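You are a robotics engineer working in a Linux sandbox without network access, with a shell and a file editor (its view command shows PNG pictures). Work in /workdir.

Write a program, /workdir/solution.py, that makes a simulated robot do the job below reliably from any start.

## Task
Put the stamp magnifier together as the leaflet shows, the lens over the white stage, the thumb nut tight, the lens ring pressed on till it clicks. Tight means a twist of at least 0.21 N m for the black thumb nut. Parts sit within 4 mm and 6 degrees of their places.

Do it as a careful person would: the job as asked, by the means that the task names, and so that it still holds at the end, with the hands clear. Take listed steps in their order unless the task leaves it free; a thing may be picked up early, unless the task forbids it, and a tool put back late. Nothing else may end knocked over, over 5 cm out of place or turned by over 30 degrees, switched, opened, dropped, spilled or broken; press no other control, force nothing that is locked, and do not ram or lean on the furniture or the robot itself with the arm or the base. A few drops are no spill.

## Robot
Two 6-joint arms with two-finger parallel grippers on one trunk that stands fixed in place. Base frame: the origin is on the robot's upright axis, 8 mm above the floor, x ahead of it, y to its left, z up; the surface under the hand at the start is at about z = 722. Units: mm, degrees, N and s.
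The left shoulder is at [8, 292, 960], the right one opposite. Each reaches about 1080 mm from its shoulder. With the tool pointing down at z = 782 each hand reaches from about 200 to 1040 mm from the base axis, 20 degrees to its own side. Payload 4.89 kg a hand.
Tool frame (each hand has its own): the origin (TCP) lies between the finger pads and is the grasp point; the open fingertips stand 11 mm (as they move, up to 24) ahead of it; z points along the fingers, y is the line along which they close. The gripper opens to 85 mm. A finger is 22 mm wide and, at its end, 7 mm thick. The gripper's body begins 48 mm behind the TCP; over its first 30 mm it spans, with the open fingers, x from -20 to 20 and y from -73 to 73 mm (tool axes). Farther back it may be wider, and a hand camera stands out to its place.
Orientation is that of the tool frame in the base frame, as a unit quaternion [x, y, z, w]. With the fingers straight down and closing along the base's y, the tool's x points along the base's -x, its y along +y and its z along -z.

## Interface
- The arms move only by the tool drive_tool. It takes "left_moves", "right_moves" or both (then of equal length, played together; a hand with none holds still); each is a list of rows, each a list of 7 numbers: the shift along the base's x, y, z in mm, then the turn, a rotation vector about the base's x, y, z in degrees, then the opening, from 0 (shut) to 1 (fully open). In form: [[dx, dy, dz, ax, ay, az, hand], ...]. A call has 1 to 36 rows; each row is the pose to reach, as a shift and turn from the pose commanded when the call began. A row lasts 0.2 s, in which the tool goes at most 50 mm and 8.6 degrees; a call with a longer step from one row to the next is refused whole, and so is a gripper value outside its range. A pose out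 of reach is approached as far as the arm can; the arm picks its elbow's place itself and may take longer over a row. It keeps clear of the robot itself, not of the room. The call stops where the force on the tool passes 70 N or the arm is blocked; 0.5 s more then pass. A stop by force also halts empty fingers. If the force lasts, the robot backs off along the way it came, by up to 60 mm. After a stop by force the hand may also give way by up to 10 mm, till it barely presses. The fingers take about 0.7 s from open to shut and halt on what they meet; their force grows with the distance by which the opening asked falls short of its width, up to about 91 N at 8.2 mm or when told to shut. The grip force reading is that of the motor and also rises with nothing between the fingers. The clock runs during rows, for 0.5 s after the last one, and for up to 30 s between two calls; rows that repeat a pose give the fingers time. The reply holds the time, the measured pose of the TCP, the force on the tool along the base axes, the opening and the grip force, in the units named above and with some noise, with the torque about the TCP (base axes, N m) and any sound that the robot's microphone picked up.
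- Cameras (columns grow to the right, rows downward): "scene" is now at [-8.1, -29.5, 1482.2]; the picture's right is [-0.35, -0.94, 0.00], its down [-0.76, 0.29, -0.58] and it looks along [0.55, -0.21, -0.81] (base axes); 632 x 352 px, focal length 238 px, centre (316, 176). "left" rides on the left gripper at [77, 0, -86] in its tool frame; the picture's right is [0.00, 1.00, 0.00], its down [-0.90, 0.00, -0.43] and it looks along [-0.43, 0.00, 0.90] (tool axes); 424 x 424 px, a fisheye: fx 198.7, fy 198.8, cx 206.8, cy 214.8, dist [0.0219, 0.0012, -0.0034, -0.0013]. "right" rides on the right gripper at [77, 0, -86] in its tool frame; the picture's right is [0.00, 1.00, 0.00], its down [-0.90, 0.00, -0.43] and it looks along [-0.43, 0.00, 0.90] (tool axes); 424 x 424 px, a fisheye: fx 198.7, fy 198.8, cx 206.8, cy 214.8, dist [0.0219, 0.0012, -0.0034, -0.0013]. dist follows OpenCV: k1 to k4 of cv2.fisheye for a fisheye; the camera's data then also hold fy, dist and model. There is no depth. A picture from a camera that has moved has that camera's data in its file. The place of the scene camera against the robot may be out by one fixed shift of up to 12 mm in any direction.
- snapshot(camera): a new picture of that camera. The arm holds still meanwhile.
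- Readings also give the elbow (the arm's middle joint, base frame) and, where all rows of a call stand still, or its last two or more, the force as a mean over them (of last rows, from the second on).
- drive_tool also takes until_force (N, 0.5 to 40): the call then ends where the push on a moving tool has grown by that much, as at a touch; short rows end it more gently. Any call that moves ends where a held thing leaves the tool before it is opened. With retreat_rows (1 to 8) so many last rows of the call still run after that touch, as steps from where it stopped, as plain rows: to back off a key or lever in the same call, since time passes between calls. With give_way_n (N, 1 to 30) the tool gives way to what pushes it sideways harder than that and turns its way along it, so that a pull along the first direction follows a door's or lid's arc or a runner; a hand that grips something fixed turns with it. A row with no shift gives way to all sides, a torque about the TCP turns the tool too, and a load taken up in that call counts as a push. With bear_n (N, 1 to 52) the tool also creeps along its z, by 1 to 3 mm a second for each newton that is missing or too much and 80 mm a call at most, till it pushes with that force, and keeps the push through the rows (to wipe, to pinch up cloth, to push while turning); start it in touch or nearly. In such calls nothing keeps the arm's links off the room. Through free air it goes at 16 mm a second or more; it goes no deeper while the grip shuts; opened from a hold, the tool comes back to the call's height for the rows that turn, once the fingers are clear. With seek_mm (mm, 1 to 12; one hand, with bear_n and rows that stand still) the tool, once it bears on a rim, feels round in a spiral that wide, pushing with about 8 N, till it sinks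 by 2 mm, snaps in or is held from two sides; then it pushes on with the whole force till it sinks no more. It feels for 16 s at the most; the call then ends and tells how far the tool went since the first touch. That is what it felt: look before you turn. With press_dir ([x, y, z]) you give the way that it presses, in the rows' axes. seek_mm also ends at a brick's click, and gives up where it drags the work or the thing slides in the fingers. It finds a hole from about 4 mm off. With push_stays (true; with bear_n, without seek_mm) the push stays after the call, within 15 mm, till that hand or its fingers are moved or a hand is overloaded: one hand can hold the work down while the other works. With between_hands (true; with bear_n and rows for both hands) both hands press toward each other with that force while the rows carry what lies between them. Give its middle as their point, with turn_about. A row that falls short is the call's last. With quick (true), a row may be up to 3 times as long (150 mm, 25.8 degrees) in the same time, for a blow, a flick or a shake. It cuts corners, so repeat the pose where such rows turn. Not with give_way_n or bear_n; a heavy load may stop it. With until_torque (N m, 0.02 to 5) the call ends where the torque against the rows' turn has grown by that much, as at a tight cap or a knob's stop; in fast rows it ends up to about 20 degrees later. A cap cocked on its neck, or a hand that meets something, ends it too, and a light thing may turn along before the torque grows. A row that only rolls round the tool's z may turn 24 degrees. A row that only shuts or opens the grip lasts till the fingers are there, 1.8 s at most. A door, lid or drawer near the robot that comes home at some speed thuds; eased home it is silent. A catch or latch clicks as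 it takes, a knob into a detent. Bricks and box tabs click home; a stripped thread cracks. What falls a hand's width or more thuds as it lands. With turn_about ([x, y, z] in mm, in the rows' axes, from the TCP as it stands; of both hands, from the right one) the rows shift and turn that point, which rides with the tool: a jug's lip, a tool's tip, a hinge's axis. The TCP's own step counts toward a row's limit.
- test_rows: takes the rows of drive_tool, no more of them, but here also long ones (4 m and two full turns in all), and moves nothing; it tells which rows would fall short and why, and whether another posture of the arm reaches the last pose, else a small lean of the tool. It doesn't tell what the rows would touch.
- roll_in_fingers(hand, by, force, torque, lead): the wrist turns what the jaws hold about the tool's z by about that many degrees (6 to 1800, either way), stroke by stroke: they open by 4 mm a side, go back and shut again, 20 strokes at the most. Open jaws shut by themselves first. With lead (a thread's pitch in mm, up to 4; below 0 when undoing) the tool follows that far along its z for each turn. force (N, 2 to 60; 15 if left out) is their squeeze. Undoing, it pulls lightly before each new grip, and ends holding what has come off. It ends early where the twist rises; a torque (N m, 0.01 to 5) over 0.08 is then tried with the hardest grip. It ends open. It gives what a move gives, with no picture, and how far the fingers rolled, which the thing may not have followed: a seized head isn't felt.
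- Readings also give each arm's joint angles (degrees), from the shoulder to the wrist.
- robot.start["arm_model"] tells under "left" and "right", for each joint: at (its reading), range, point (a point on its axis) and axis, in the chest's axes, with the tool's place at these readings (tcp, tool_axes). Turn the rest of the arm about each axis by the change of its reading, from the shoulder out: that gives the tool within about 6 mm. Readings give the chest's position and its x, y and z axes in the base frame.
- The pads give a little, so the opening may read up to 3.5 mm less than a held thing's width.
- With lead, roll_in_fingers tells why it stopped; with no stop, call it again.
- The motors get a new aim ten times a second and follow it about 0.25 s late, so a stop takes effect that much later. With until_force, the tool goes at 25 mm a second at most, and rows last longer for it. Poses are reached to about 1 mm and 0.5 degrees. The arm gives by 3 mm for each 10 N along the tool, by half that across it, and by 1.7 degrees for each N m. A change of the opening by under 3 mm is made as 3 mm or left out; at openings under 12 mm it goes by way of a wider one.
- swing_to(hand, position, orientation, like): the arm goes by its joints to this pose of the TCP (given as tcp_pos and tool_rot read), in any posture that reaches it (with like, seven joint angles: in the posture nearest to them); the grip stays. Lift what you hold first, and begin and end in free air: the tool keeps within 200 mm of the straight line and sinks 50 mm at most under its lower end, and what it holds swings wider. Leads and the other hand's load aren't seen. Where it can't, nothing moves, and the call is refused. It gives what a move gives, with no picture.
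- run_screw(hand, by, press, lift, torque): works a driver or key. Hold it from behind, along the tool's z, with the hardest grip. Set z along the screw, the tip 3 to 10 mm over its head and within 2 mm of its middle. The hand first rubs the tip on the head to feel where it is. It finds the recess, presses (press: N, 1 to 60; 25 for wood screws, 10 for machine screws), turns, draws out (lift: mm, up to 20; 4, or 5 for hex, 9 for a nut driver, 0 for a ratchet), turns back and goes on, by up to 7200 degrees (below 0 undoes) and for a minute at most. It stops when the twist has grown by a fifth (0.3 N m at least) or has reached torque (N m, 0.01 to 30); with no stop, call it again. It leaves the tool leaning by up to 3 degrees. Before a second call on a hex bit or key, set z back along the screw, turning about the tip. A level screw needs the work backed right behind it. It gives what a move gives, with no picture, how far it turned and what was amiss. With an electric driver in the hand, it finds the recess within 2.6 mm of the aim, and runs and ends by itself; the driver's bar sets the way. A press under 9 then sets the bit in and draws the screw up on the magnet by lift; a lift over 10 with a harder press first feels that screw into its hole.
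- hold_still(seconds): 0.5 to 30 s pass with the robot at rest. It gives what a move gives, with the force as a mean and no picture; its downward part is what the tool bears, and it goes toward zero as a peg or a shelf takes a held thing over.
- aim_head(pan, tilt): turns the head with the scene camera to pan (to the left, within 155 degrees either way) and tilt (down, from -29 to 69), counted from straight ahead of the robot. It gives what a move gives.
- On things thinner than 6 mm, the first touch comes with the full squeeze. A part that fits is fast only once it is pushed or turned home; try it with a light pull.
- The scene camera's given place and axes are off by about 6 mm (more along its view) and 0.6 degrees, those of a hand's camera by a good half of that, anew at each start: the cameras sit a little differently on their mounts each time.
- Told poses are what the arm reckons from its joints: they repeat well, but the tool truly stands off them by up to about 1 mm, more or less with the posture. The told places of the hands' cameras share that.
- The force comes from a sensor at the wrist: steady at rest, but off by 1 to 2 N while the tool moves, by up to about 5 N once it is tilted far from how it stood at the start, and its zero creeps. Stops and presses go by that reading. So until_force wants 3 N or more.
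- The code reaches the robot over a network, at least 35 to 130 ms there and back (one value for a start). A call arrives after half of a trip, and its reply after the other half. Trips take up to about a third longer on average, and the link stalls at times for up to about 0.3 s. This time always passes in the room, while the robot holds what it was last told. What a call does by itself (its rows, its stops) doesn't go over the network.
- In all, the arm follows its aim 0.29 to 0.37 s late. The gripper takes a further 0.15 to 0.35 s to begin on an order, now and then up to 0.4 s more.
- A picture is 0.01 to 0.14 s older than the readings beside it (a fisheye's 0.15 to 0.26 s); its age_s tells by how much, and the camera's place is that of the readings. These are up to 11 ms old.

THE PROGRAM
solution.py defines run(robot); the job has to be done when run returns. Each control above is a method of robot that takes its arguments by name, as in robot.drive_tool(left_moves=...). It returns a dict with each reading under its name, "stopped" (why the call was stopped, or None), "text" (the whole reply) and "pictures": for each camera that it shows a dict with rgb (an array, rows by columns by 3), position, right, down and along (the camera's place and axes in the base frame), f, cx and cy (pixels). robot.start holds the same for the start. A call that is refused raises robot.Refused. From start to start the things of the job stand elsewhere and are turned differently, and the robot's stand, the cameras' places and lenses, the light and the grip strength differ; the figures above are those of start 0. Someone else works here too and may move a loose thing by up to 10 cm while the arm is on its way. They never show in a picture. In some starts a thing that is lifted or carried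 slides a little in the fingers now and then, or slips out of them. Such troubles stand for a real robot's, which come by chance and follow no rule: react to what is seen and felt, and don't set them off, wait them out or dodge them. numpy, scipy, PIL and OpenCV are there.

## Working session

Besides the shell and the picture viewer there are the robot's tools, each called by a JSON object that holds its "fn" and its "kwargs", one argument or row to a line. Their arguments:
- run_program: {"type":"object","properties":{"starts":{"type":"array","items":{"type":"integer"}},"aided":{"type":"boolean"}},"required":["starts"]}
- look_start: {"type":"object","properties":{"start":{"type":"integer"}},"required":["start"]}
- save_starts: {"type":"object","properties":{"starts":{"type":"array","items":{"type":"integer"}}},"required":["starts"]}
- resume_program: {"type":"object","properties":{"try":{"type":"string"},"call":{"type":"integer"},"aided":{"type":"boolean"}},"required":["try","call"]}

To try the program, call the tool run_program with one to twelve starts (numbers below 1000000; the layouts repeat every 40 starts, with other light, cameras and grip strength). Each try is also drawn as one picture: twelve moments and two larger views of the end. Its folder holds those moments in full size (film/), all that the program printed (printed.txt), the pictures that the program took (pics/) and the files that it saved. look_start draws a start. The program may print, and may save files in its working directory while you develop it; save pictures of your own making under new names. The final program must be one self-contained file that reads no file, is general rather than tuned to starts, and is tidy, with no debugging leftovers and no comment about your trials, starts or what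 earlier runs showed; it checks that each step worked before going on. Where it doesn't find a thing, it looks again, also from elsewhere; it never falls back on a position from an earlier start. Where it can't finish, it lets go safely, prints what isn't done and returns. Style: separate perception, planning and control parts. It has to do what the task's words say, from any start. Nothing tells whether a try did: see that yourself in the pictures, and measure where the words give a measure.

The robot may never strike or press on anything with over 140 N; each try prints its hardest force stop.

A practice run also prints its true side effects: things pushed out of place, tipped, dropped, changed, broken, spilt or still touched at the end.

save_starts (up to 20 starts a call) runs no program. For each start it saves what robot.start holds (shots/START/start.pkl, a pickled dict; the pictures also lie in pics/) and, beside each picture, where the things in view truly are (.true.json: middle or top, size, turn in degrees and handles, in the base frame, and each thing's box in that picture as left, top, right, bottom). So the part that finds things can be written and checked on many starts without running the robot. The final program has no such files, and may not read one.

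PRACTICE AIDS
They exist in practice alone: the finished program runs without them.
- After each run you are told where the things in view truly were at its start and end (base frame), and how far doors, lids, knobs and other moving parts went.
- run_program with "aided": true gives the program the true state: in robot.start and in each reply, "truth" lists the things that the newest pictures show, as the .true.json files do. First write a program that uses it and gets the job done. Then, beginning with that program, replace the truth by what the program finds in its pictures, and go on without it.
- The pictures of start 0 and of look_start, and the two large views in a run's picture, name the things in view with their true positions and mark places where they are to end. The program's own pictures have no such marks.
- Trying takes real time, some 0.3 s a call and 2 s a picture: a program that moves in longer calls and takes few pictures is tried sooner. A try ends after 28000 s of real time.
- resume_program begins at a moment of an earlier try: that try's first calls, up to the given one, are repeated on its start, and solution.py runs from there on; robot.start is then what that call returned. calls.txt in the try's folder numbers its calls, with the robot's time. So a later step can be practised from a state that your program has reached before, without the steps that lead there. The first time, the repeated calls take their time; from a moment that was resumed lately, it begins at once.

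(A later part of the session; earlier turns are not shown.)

View /workdir/pics/a.png

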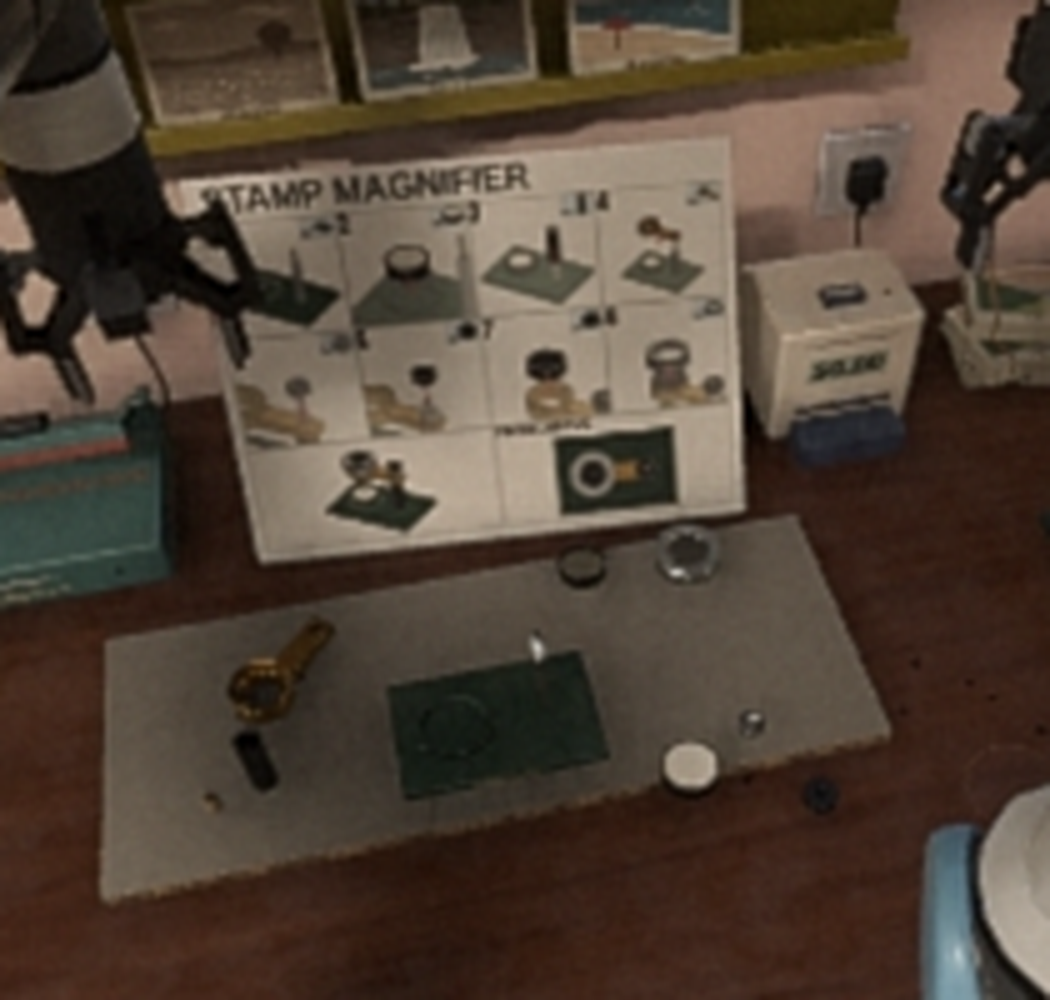

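View /workdir/pics/b.png

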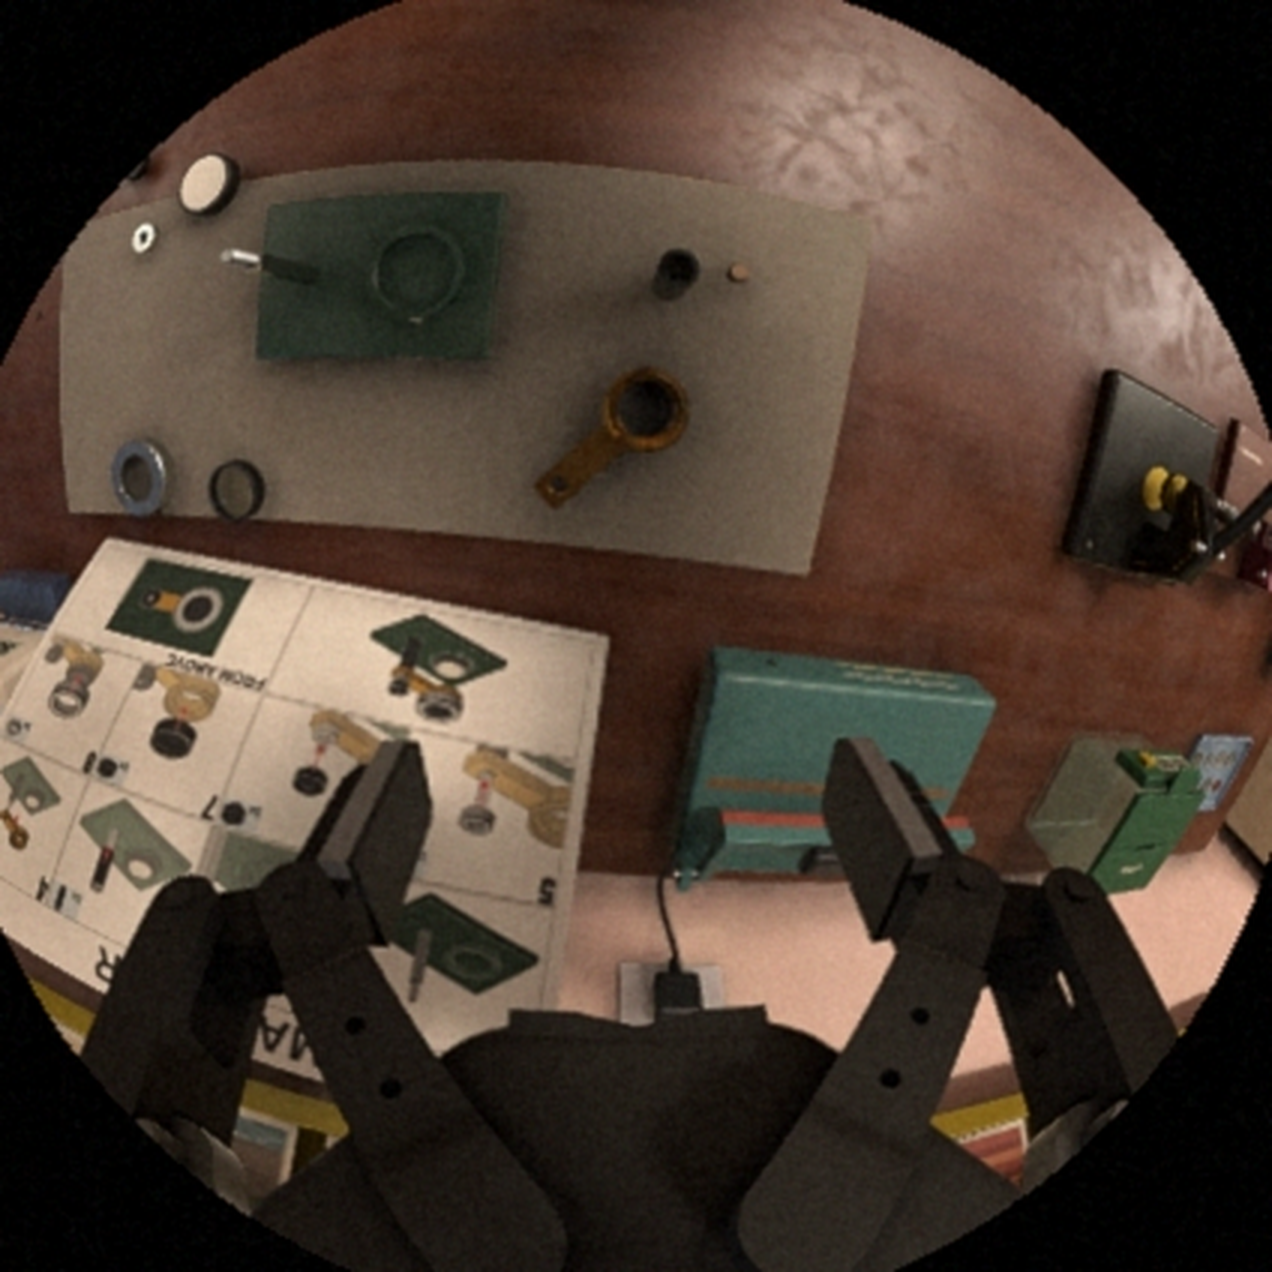

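```bash
mkdir -p /workdir/dev && cd /workdir && cat > dev/xlib.py <<'E'
import numpy as np, cv2, pickle, time
from scipy.spatial.transform import Rotation as Rot
DOWN = np.array([[-1.,0,0],[0,1,0],[0,0,-1]])
def Rz(d): return Rot.from_euler('z',d,degrees=True).as_matrix()
def Ry(d): return Rot.from_euler('y',d,degrees=True).as_matrix()
def Rx(d): return Rot.from_euler('x',d,degrees=True).as_matrix()
class Arm:
    def __init__(s, robot, side):
        s.r=robot; s.side=side; s.last=robot.start
        s.p=np.array(robot.start[side+'_tcp_pos'],float)
        s.R=Rot.from_quat(robot.start[side+'_tool_rot']).as_matrix()
        s.g=min(1,robot.start[side+'_opening']/85)
    def rd(s,k): return np.array(s.last[s.side+'_'+k],float)
    def meas(s): return s.rd('tcp_pos'), Rot.from_quat(s.rd('tool_rot')).as_matrix()
    def move(s,p=None,R=None,g=None,step=40,astep=8,hold=0,**kw):
        p=s.p if p is None else np.array(p,float); R=s.R if R is None else R; g=s.g if g is None else g
        while True:
            d=p-s.p; rv=Rot.from_matrix(R@s.R.T).as_rotvec(degrees=True)
            n=int(max(1,np.ceil(np.linalg.norm(d)/step),np.ceil(np.linalg.norm(rv)/astep)))
            m=min(n,36-hold)
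            rows=[[*(d*i/n),*(rv*i/n),g] for i in range(1,m+1)]
            rows+= [rows[-1]]*hold
            s.last=s.r.drive_tool(**{s.side+'_moves':[[float(v) for v in r] for r in rows]},**kw)
            s.g=g
            if s.last['stopped'] or 'bear_n' in kw:
                s.p,s.R=s.meas(); return s.last
            s.p=s.p+d*m/n; s.R=Rot.from_rotvec(rv*m/n,degrees=True).as_matrix()@s.R
            if m==n: return s.last
    def snap(s,name=None):
        r=s.r.snapshot(camera=s.side); s.last=r
        return r['pictures'][s.side]
def things(r): return {t['name']:t for t in r['truth']} if isinstance(r['truth'],list) else {t['name']:t for t in r['truth']['things']}
E
cat > dev/x1.py <<'E'
def run(robot):
    print(type(robot.start['truth']))
    T=things(robot.start)
    L=Arm(robot,'left'); R=Arm(robot,'right')
    r=L.move([520,250,1000]); print(r['text'], r.keys(), r['pictures'].keys())
    lf=T['magnifier leaflet']; c=np.array(lf['centre']); yaw=lf['yaw']+90
    Z=Rz(yaw)
    n=Z@np.array([-0.81,0,0.59]); up=Z@np.array([0.59,0,0.81]); side=Z@np.array([0,1,0])
    Rt=Z@Ry(-20)@DOWN
    for u in (70,-10,-90):
        for v in ((-110,0,110) if u!=-10 else (110,0,-110)):
            cam=c+up*(u+30)+side*v+n*175
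            p=cam-Rt@np.array([77,0,-86])
            r=R.move(p,Rt,hold=1); print(r['stopped'],p,r['right_tcp_pos'])
            R.snap()
    R.move([520,-300,950],DOWN)
    for n,a in (('lens ring',R),('magnifier lens',R),('stage disc',R),('steel collar',R),('black thumb nut',R),('height sleeve',L),('lens arm',L),('magnifier base',L)):
        t=T[n]; c=np.array(t['centre']); top=t['foot_top_z'][1]
        if n=='height sleeve': R.move([450,-400,950],DOWN)
        a.move([c[0],c[1],900],DOWN)
        a.move([c[0]+20,c[1],top+25],DOWN,hold=1); a.snap()
        if n=='magnifier base':
            a.move([c[0]-40,c[1],900],Ry(-30)@DOWN,hold=1)
            a.move([c[0]-40,c[1],830],Ry(-30)@DOWN,hold=1); a.snap()
        a.move([c[0],c[1],900],DOWN)
    print(a.last['text'])
E
cat dev/xlib.py dev/x1.py > solution.py
```

```text
(no output)
```

{"fn": "run_program", "kwargs": {
  "starts": [0],
  "aided": true
}}

```text
start 0: the program ran to its end; ended at 63 s after 56 calls; force stops 0; side effects: none; picture: runs/004_start0/film.png
truly, at the start (base frame, mm): stage disc middle [406.0, -233.0, 742.0], turned -17.0 degrees; height sleeve middle [512.0, 62.0, 763.0], turned 18.0 degrees; lens arm middle [605.0, 28.0, 744.0], turned -49.0 degrees; steel collar middle [428.0, -292.0, 739.0], turned 52.0 degrees; magnifier lens middle [622.0, -224.0, 741.0], turned 83.0 degrees; black thumb nut middle [357.0, -316.0, 729.0], turned -101.0 degrees; lens ring middle [601.0, -310.0, 743.0], turned 157.0 degrees; postage printer print key middle [742.0, -509.0, 852.0], slid to -0.0 (shut 0.0, open 3.0); numbering press knob middle [452.0, -685.0, 797.0], turned to -0.0 degrees (shut 0.0, open 18.0); sleeve heat sealer bar middle [853.0, 192.0, 818.0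], turned to -0.0 degrees (shut 0.0, open 24.0); picture postcard middle [957.0, -73.0, 1030.0], turned -97.0 degrees; magnifier board middle [538.0, -116.0, 735.0], turned -97.0 degrees; magnifier leaflet middle [786.0, -199.0, 854.0], turned -103.0 degrees; magnifier base middle [496.0, -111.0, 787.0], turned -97.0 degrees; postage printer middle [755.0, -511.0, 784.0], turned -97.0 degrees; numbering press middle [456.0, -685.0, 765.0], turned -97.0 degrees
truly, at the end (base frame, mm): stage disc middle [406.0, -233.0, 742.0], turned -17.0 degrees; height sleeve middle [512.0, 62.0, 763.0], turned 18.0 degrees; lens arm middle [605.0, 28.0, 744.0], turned -49.0 degrees; steel collar middle [428.0, -292.0, 739.0], turned 52.0 degrees; magnifier lens middle [622.0, -224.0, 741.0], turned 83.0 degrees; black thumb nut middle [357.0, -316.0, 729.0], turned -101.0 degrees; lens ring middle [601.0, -310.0, 743.0], turned 157.0 degrees; magnifier base middle [496.0, -111.0, 787.0], turned -97.0 degrees; magnifier board middle [538.0, -116.0, 735.0], turned -97.0 degrees; magnifier leaflet middle [786.0, -199.0, 854.0], turned -103.0 degrees; numbering press knob middle [452.0, -685.0, 797.0], turned to -0.0 degrees (shut 0.0, open 18.0); postage printer print key middle [742.0, -509.0, 852.0], slid to -0.0 (shut 0.0, open 3.0); numbering press middle [456.0, -685.0, 765.0], turned -97.0 degrees; postage printer middle [755.0, -511.0, 784.0], turned -97.0 degrees
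truly, parts that move: postage printer print key slides from 0 (shut) to 3 (open) mm: -0 at the start, -0 to -0 on the way, -0 at the end; numbering press knob turns from 0 (shut) to 18 (open) degrees: -0 at the start, -0 to -0 on the way, -0 at the end; sleeve heat sealer bar turns from 0 (shut) to 24 (open) degrees: -0 at the start, -0 to -0 on the way, -0 at the end; library seal press lever turns from 0 (shut) to 26 (open) degrees: -0 at the start, -0 to -0 on the way, -0 at the end; library seal press seal die slides from 0 (shut) to 16 (open) mm: -0 at the start, -0 to -0 on the way, -0 at the end; coin counting bank zero key slides from 0 (shut) to 3 (open) mm: -0 at the start, -0 to -0 on the way, -0 at the end
ing: 85.0
right_grip_force: 0.0
right_joint angles: [-27.4, -0.7, 0.0, 107.4, 106.7, 90.0, -27.5]
right_elbow: [58.9, -410.8, 1385.0]
left joints allow a turn about the tool's z of: [180.0, -170.0]
chest position: [0.0, 0.0, 960.0]
chest axes: [[1.0, 0.0001, -0.0001], [-0.0001, 1.0, 0.0001], [0.0001, -0.0001, 1.0]]
head pan, tilt: [-20.7, 54.2] dict_keys(['stopped', 'text', 'time', 'left_tcp_pos', 'left_tool_rot', 'left_force', 'left_wrist_torque', 'left_opening', 'left_grip_force', 'left_joint angles', 'left_elbow', 'right_tcp_pos', 'right_tool_rot', 'right_force', 'right_wrist_torque', 'right_opening', 'right_grip_force', 'right_joint angles', 'right_elbow', "left joints allow a turn about the tool's z of", 'chest position', 'chest axes', 'head pan, tilt', 'truth', 'pictures']) dict_keys([])
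stopped in row 6 (right hand): the arm was blocked (hand on something outside); the commanded pose is now the measured one [ 779.78796514 -310.45929061  983.77198565] [640.4, -419.7, 1005.1]
stopped in row 4 (right hand): the arm was blocked; the commanded pose is now the measured one [ 804.53258112 -203.27858348  983.77198565] [685.4, -359.0, 994.3]
None [829.27719709 -96.09787635 983.77198565] [827.7, -96.8, 984.0]
None [783.28693004 -85.48018659 918.97198565] [781.9, -86.2, 919.0]
None [ 758.54231406 -192.66089371  918.97198565] [756.9, -193.4, 918.8]
None [ 733.79769808 -299.84160084  918.97198565] [732.3, -300.4, 919.6]
None [ 687.80743102 -289.22391108  854.17198565] [686.4, -290.3, 854.6]
None [ 712.552047   -182.04320395  854.17198565] [711.5, -182.7, 854.3]
None [737.29666298 -74.86249682 854.17198565] [735.7, -75.4, 854.1]
time: 63.0
left_tcp_pos: [495.3, -111.0, 900.5]
left_tool_rot: [0.001, 1.0, 0.001, 0.001]
left_force: [-0.6, -0.7, -0.2]
left_wrist_torque: [0.11, -0.06, -0.01]
left_opening: 85.0
left_grip_force: 0.1
left_joint angles: [39.5, 31.9, 0.0, 85.1, 117.0, 90.1, 39.4]
left_elbow: [228.9, 272.0, 1321.0]
right_tcp_pos: [448.9, -400.2, 950.4]
right_tool_rot: [-0.001, 1.0, 0.002, 0.0]
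right_force: [0.0, -0.1, 0.4]
right_wrist_torque: [0.01, 0.01, 0.01]
right_opening: 85.0
right_grip_force: 0.0
right_joint angles: [-17.4, -10.9, 0.0, 129.0, 118.1, 89.8, -17.5]
right_elbow: [-14.1, -389.2, 1377.2]
left joints allow a turn about the tool's z of: [210.0, -130.0]
chest position: [0.0, 0.1, 960.0]
chest axes: [[1.0, 0.0, 0.0], [0.0, 1.0, 0.0], [0.0, 0.0, 1.0]]
head pan, tilt: [-20.7, 54.2]
hardest press of base, trunk or arm so far: 46 N
stops so far: 2
```

View /workdir/runs/004_start0/film.png

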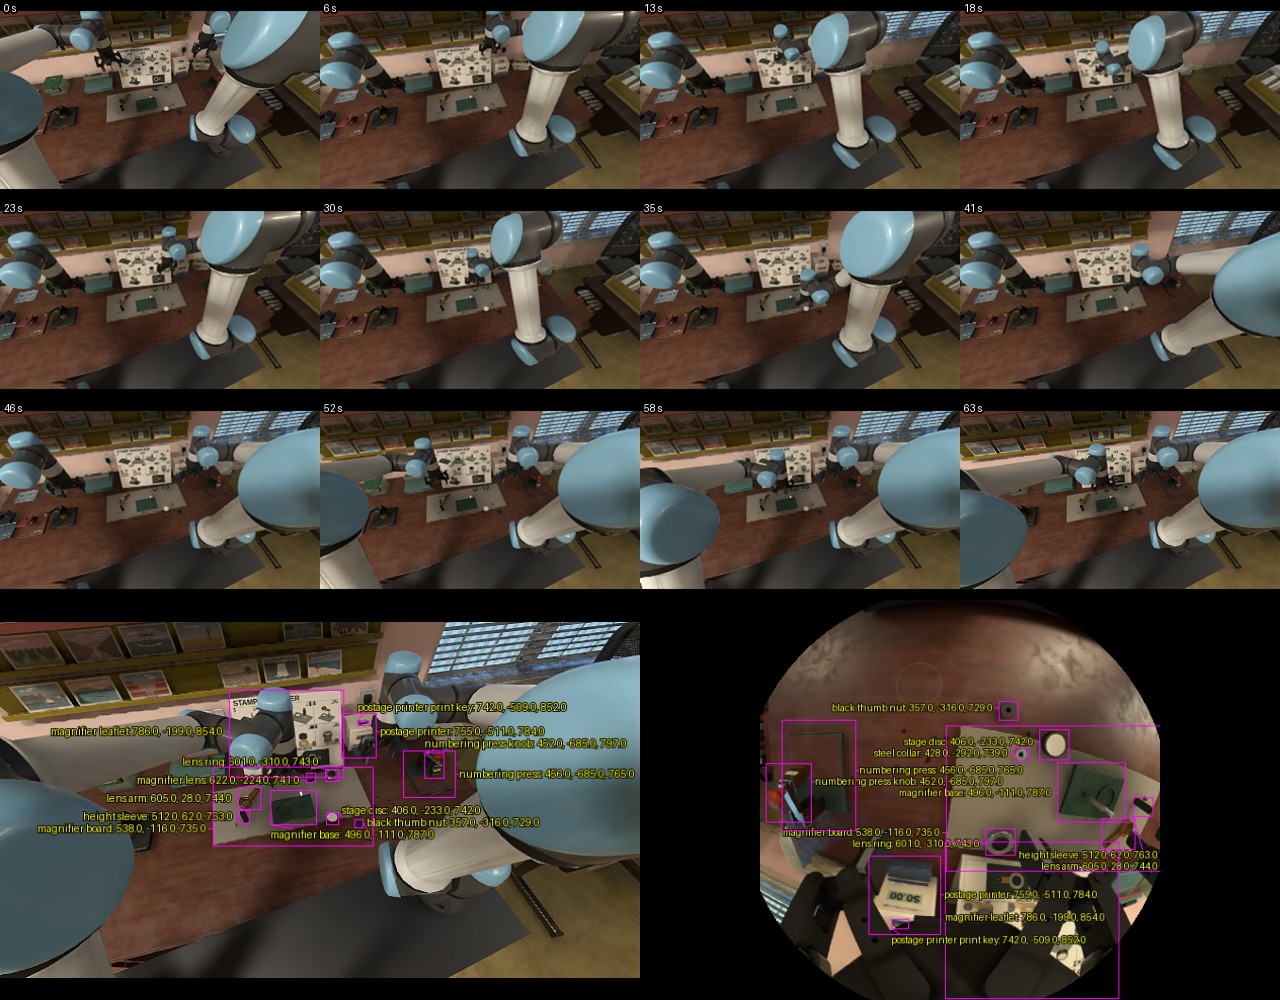

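```bash
cd /workdir && ls runs/004_start0 runs/004_start0/*/ ; head -20 runs/004_start0/calls.txt; cat > dev/mont.py <<'E'
import sys,glob
from PIL import Image, ImageDraw
def mont(files,out,cols=3,scale=1.0,rot=0,crop=None):
    ims=[]
    for f in files:
        im=Image.open(f).convert('RGB')
        if crop: im=im.crop(crop)
        if rot: im=im.rotate(rot)
        im=im.resize((int(im.width*scale),int(im.height*scale)),Image.LANCZOS)
        ImageDraw.Draw(im).text((3,3),'/'.join(f.split('/')[-3:]),fill=(255,255,0)); ims.append(im)
    w=max(i.width for i in ims);h=max(i.height for i in ims)
    M=Image.new('RGB',(w*min(cols,len(ims)),h*((len(ims)+cols-1)//cols)))
    for k,i in enumerate(ims): M.paste(i,(k%cols*w,k//cols*h))
    M.save(out)
E
```

```text
runs/004_start0:
calls.txt
film
film.png
pics
printed.txt
solution.py

runs/004_start0/film/:
00_0s.png
01_6s.png
02_13s.png
03_18s.png
04_23s.png
05_30s.png
06_35s.png
07_41s.png
08_46s.png
09_52s.png
10_58s.png
11_63s.png

runs/004_start0/pics/:
000_left.json
000_left.png
000_right.json
000_right.png
000_scene.json
000_scene.png
003_right.json
003_right.png
006_right.json
006_right.png
008_right.json
008_right.png
010_right.json
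010_right.png
013_right.json
013_right.png
015_right.json
015_right.png
017_right.json
017_right.png
020_right.json
020_right.png
022_right.json
022_right.png
027_right.json
027_right.png
032_right.json
032_right.png
037_right.json
037_right.png
041_right.json
041_right.png
046_right.json
046_right.png
052_left.json
052_left.png
057_left.json
057_left.png
062_left.json
062_left.png
065_left.json
065_left.png
1 2.1 s drive_tool
2 4.6 s drive_tool
3 4.7 s snapshot
4 6.0 s drive_tool
5 6.0 s snapshot
6 8.7 s drive_tool
7 8.7 s snapshot
8 10.2 s drive_tool
9 10.2 s snapshot
10 12.6 s drive_tool
11 12.6 s snapshot
12 14.9 s drive_tool
13 15.0 s snapshot
14 16.4 s drive_tool
15 16.5 s snapshot
16 18.0 s drive_tool
17 18.1 s snapshot
18 19.6 s drive_tool
19 19.7 s snapshot
20 22.2 s drive_tool
```

```bash
cd /workdir && python3 -c "
import sys,glob; sys.path.insert(0,'dev')
from mont import mont
f=sorted(glob.glob('runs/004_start0/pics/0*.png'))[3:]
mont(f[:9],'pics/a.png',3,1.2,180)
mont(f[9:],'pics/b.png',3,1.2,0)
"
```

```text
(no output)
```

View /workdir/pics/a.png

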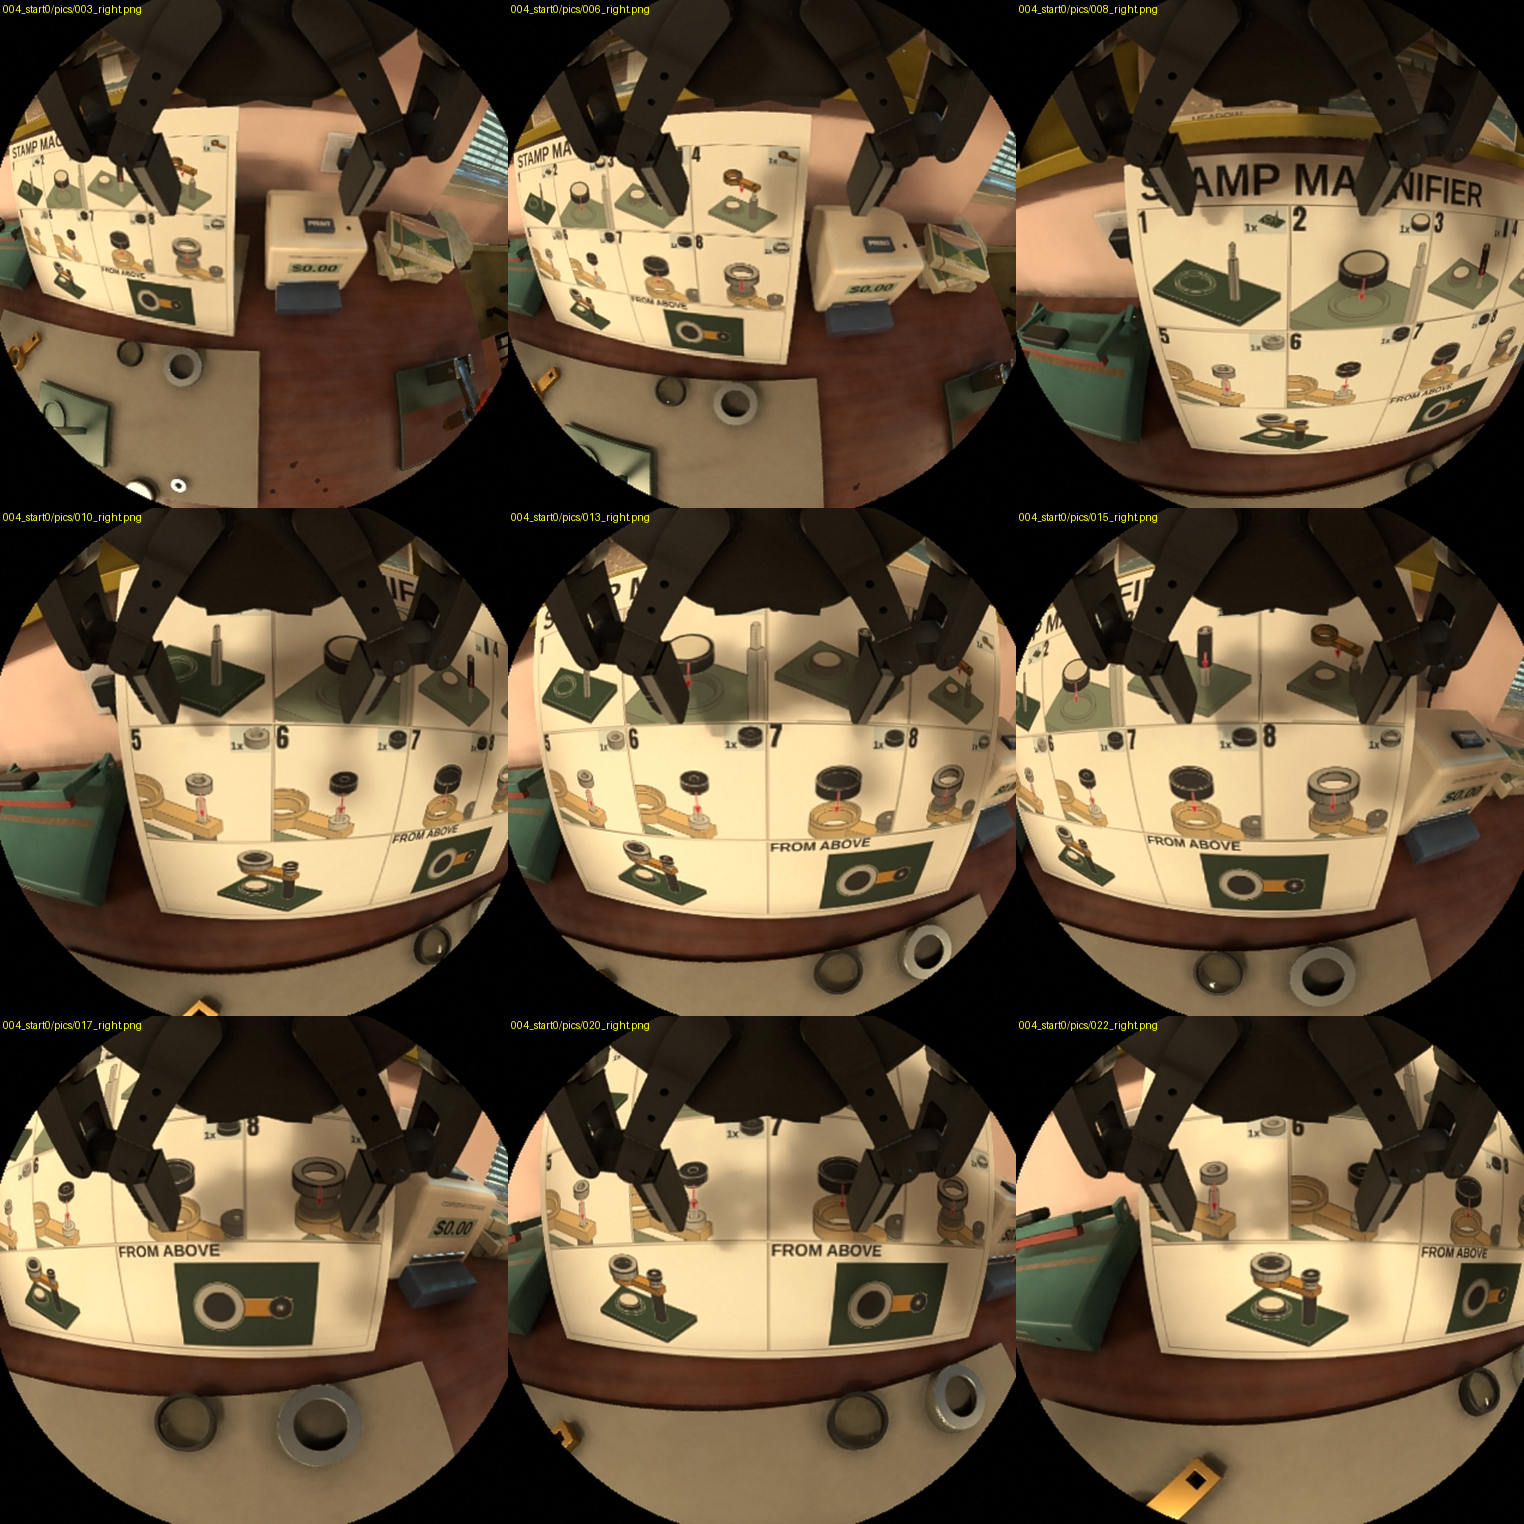

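View /workdir/pics/b.png

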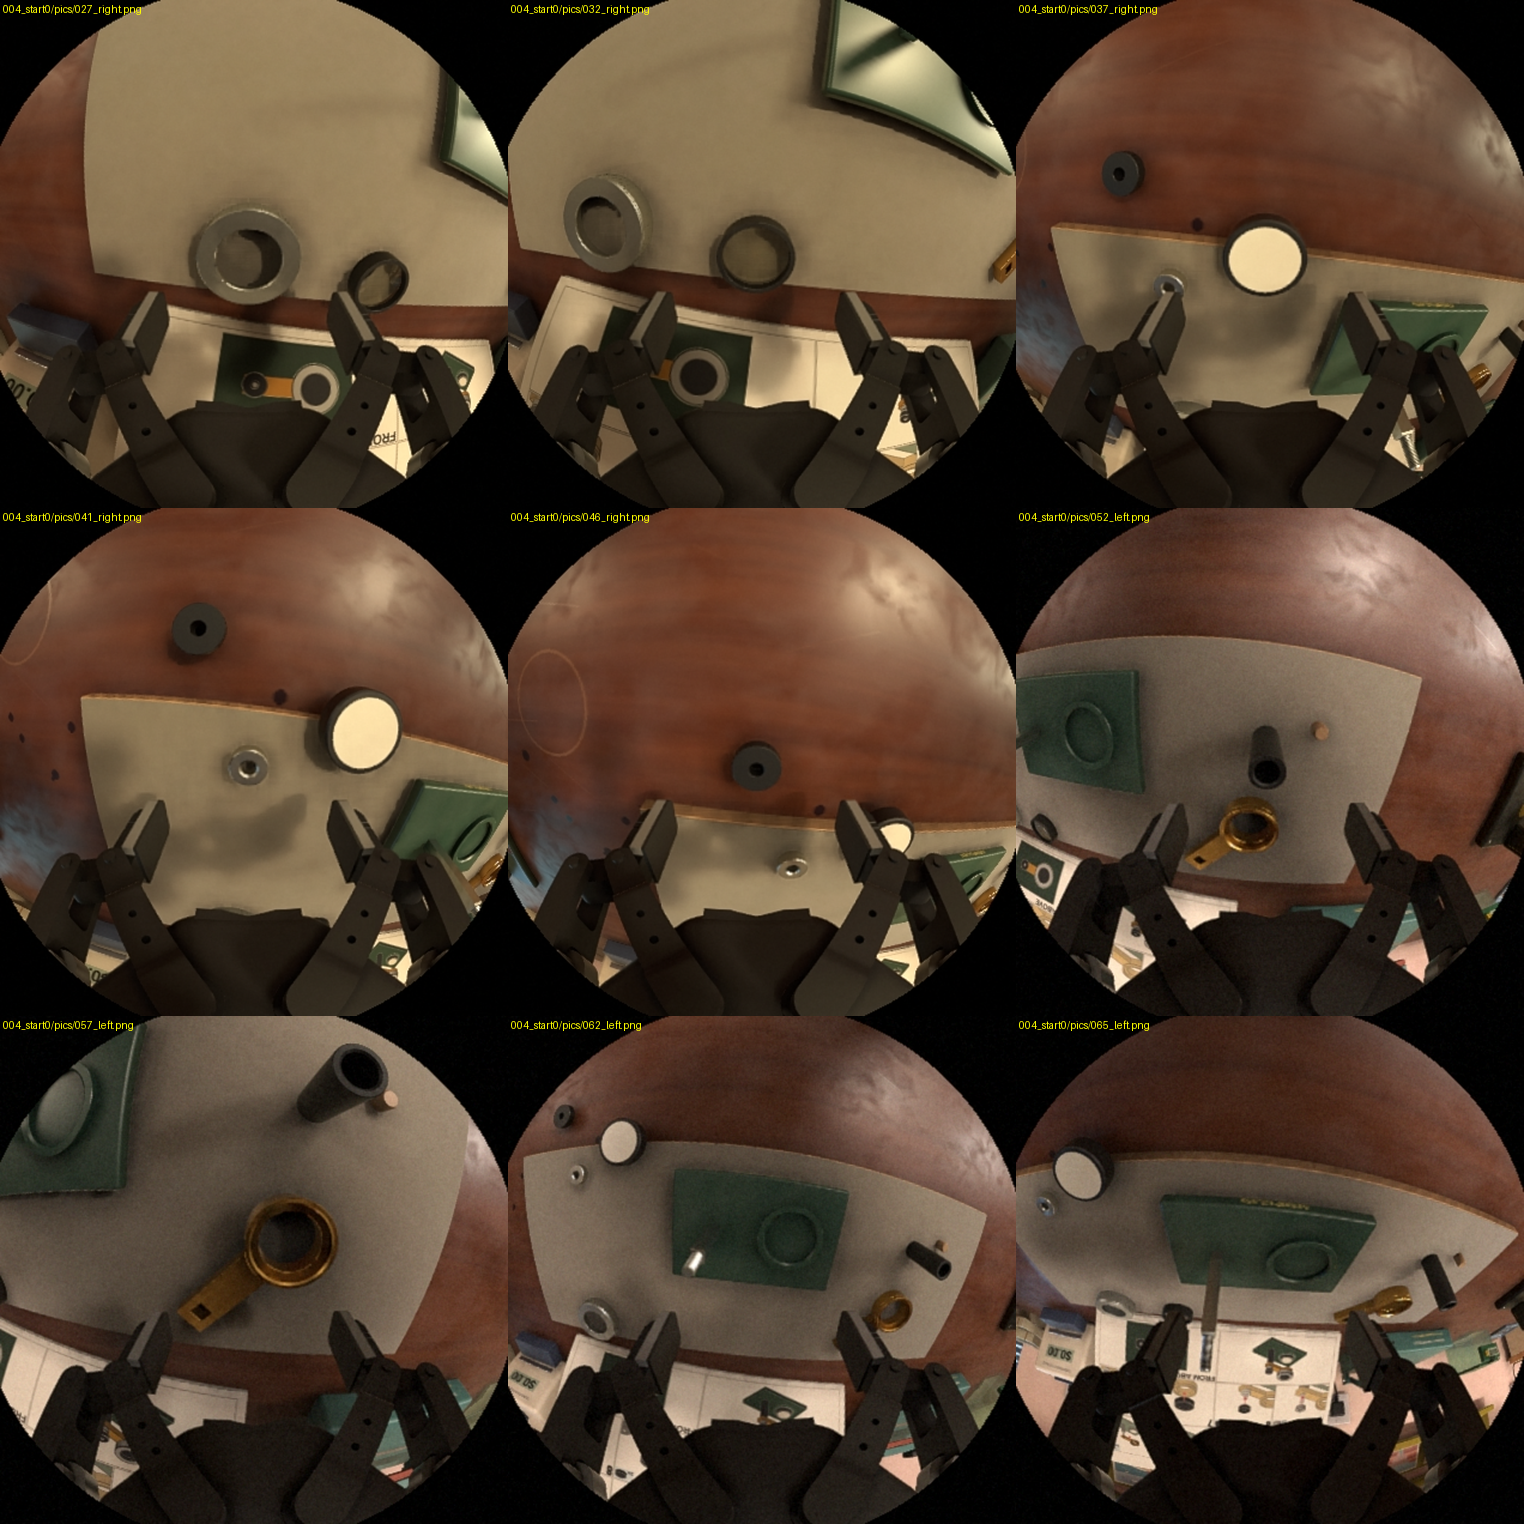

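```bash
cd /workdir && python3 -c "
from PIL import Image
P='runs/004_start0/pics/'
def c(n,box,s,rot=180): 
    im=Image.open(P+n).rotate(rot).crop(box); return im.resize((im.width*s,im.height*s),Image.LANCZOS)
M=Image.new('RGB',(1500,1500))
M.paste(c('008_right.png',(90,160,390,280),5),(0,0))
M.paste(c('010_right.png',(100,175,330,285),4),(0,600))
M.paste(c('015_right.png',(90,175,330,285),4),(0,1040))
M.paste(c('015_right.png',(220,80,320,185),5),(960,600))
M.paste(c('022_right.png',(165,190,285,280),4),(960,1130))
M.save('pics/a.png')
import sys; sys.path.insert(0,'dev')
from mont import mont
mont(['runs/004_start0/film/00_0s.png','runs/004_start0/film/01_6s.png','shots/16/pics/000_scene.png','shots/18/pics/000_scene.png'],'pics/b.png',2,1.2)
"
```

```text
(no output)
```

View /workdir/pics/a.png

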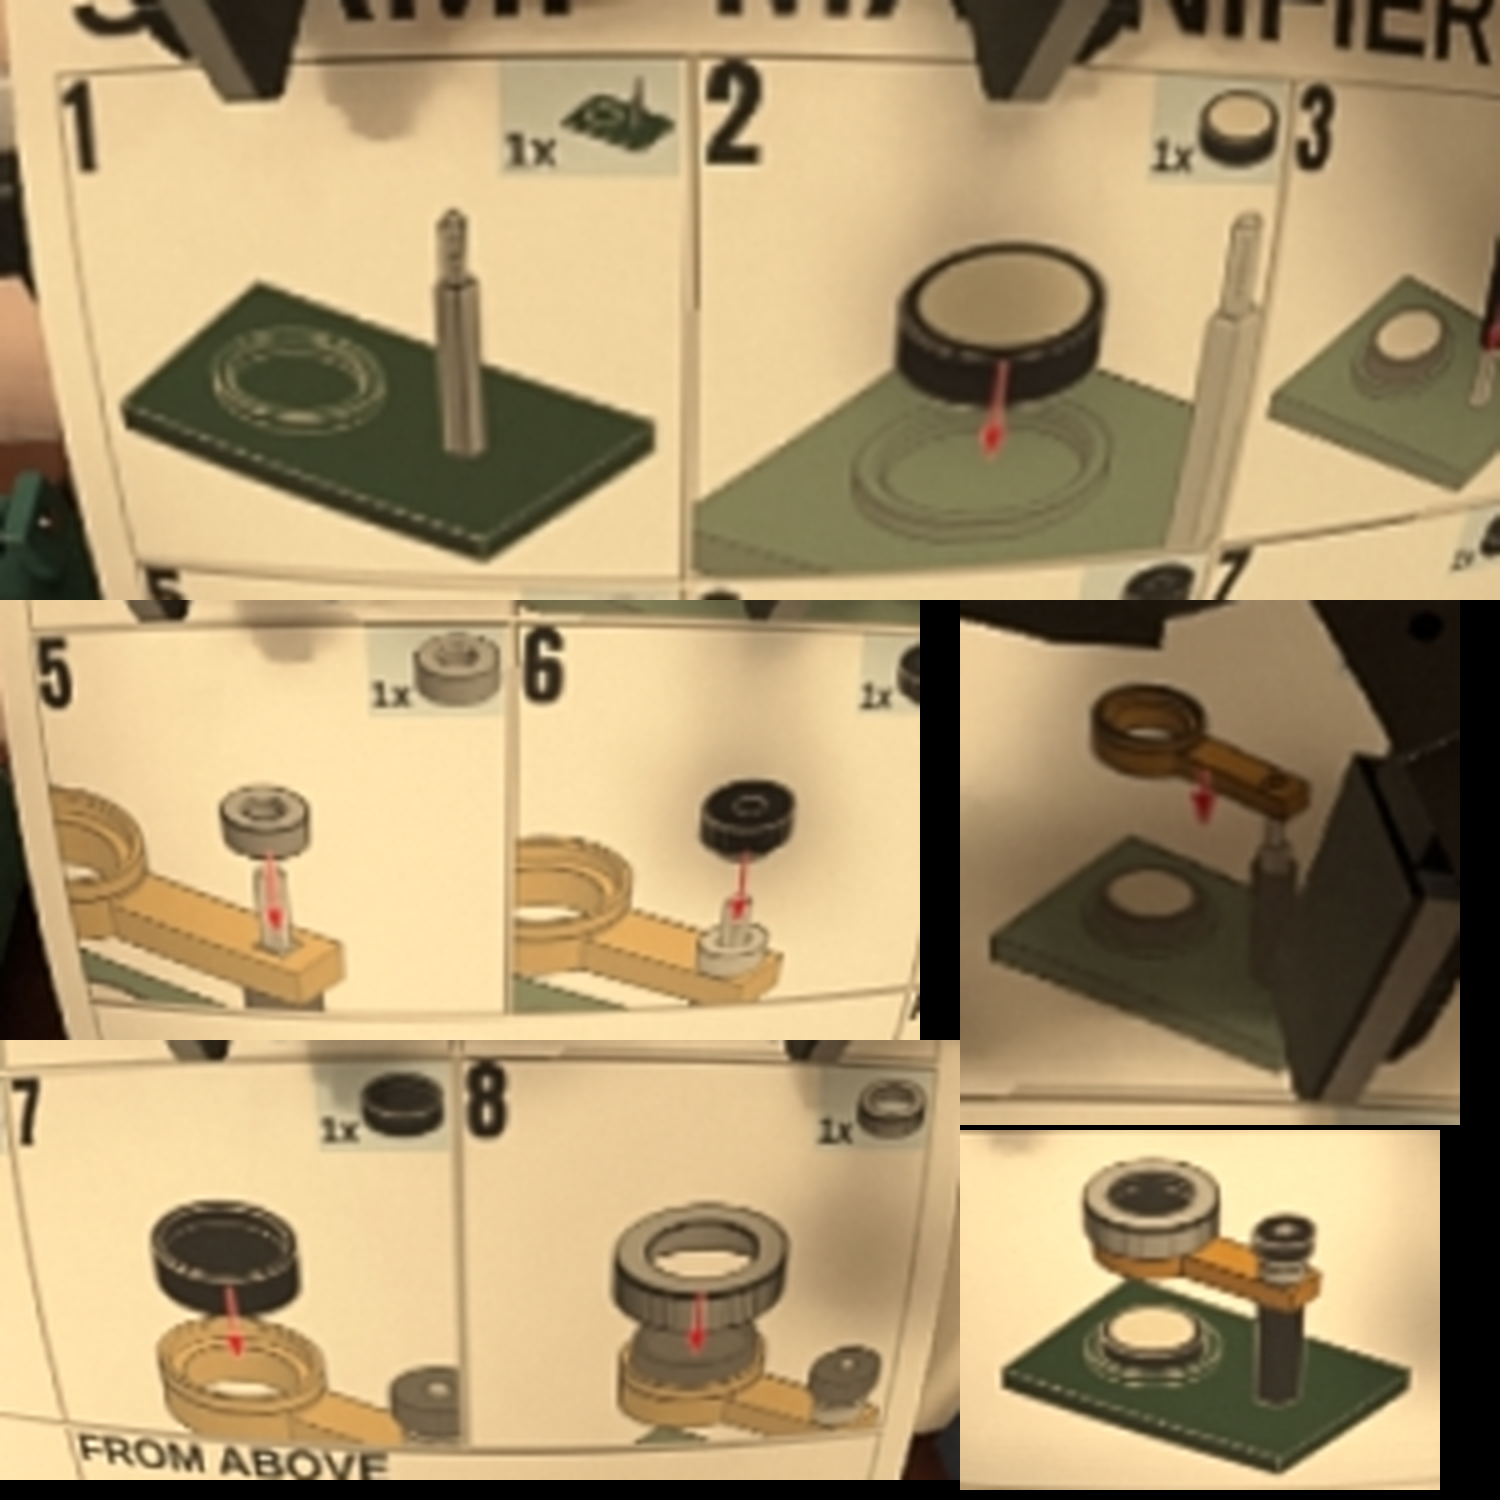

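View /workdir/pics/b.png

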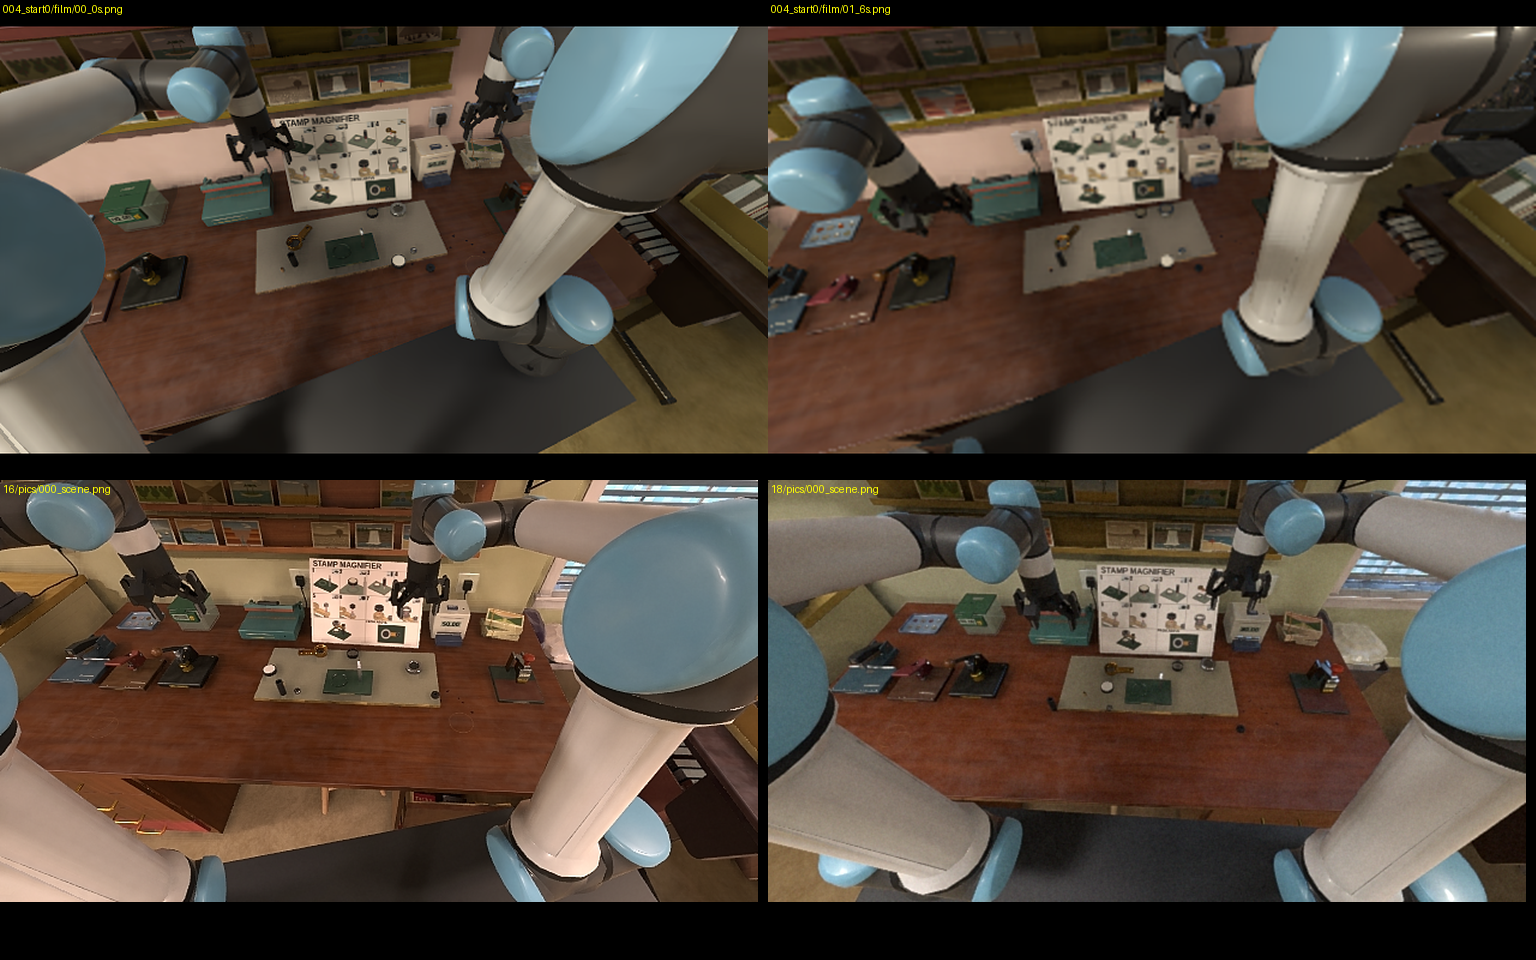

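```bash
cd /workdir && cat > dev/x2.py <<'E'
def run(robot):
    L=Arm(robot,'left'); R=Arm(robot,'right')
    r=L.move([520,250,1000]); print(r['stopped'],r.get('hardest press of base, trunk or arm so far'))
    for pan,tilt in ((-20,10),(30,10),(-70,20)):
        robot.aim_head(pan=pan,tilt=tilt); robot.snapshot(camera='scene')
    robot.aim_head(pan=-30,tilt=20)
    p0=R.p.copy(); p1=np.array([ 779.78,-310.459,983.77])
    for i in range(1,11):
        r=R.move(p0+(p1-p0)*i/10, Rot.from_rotvec(Rot.from_matrix(Rz(-13)@Ry(-20)).as_rotvec()*i/10).as_matrix()@DOWN,step=15)
        print(r['stopped'],r['right_tcp_pos'],r['right_joint angles'],r['right_force'],r['right_elbow'],r.get('hardest press of base, trunk or arm so far'))
        if r['stopped'] or i==5: robot.snapshot(camera='scene')
        if r['stopped']: break
E
cat dev/xlib.py dev/x2.py > solution.py
```

```text
(no output)
```

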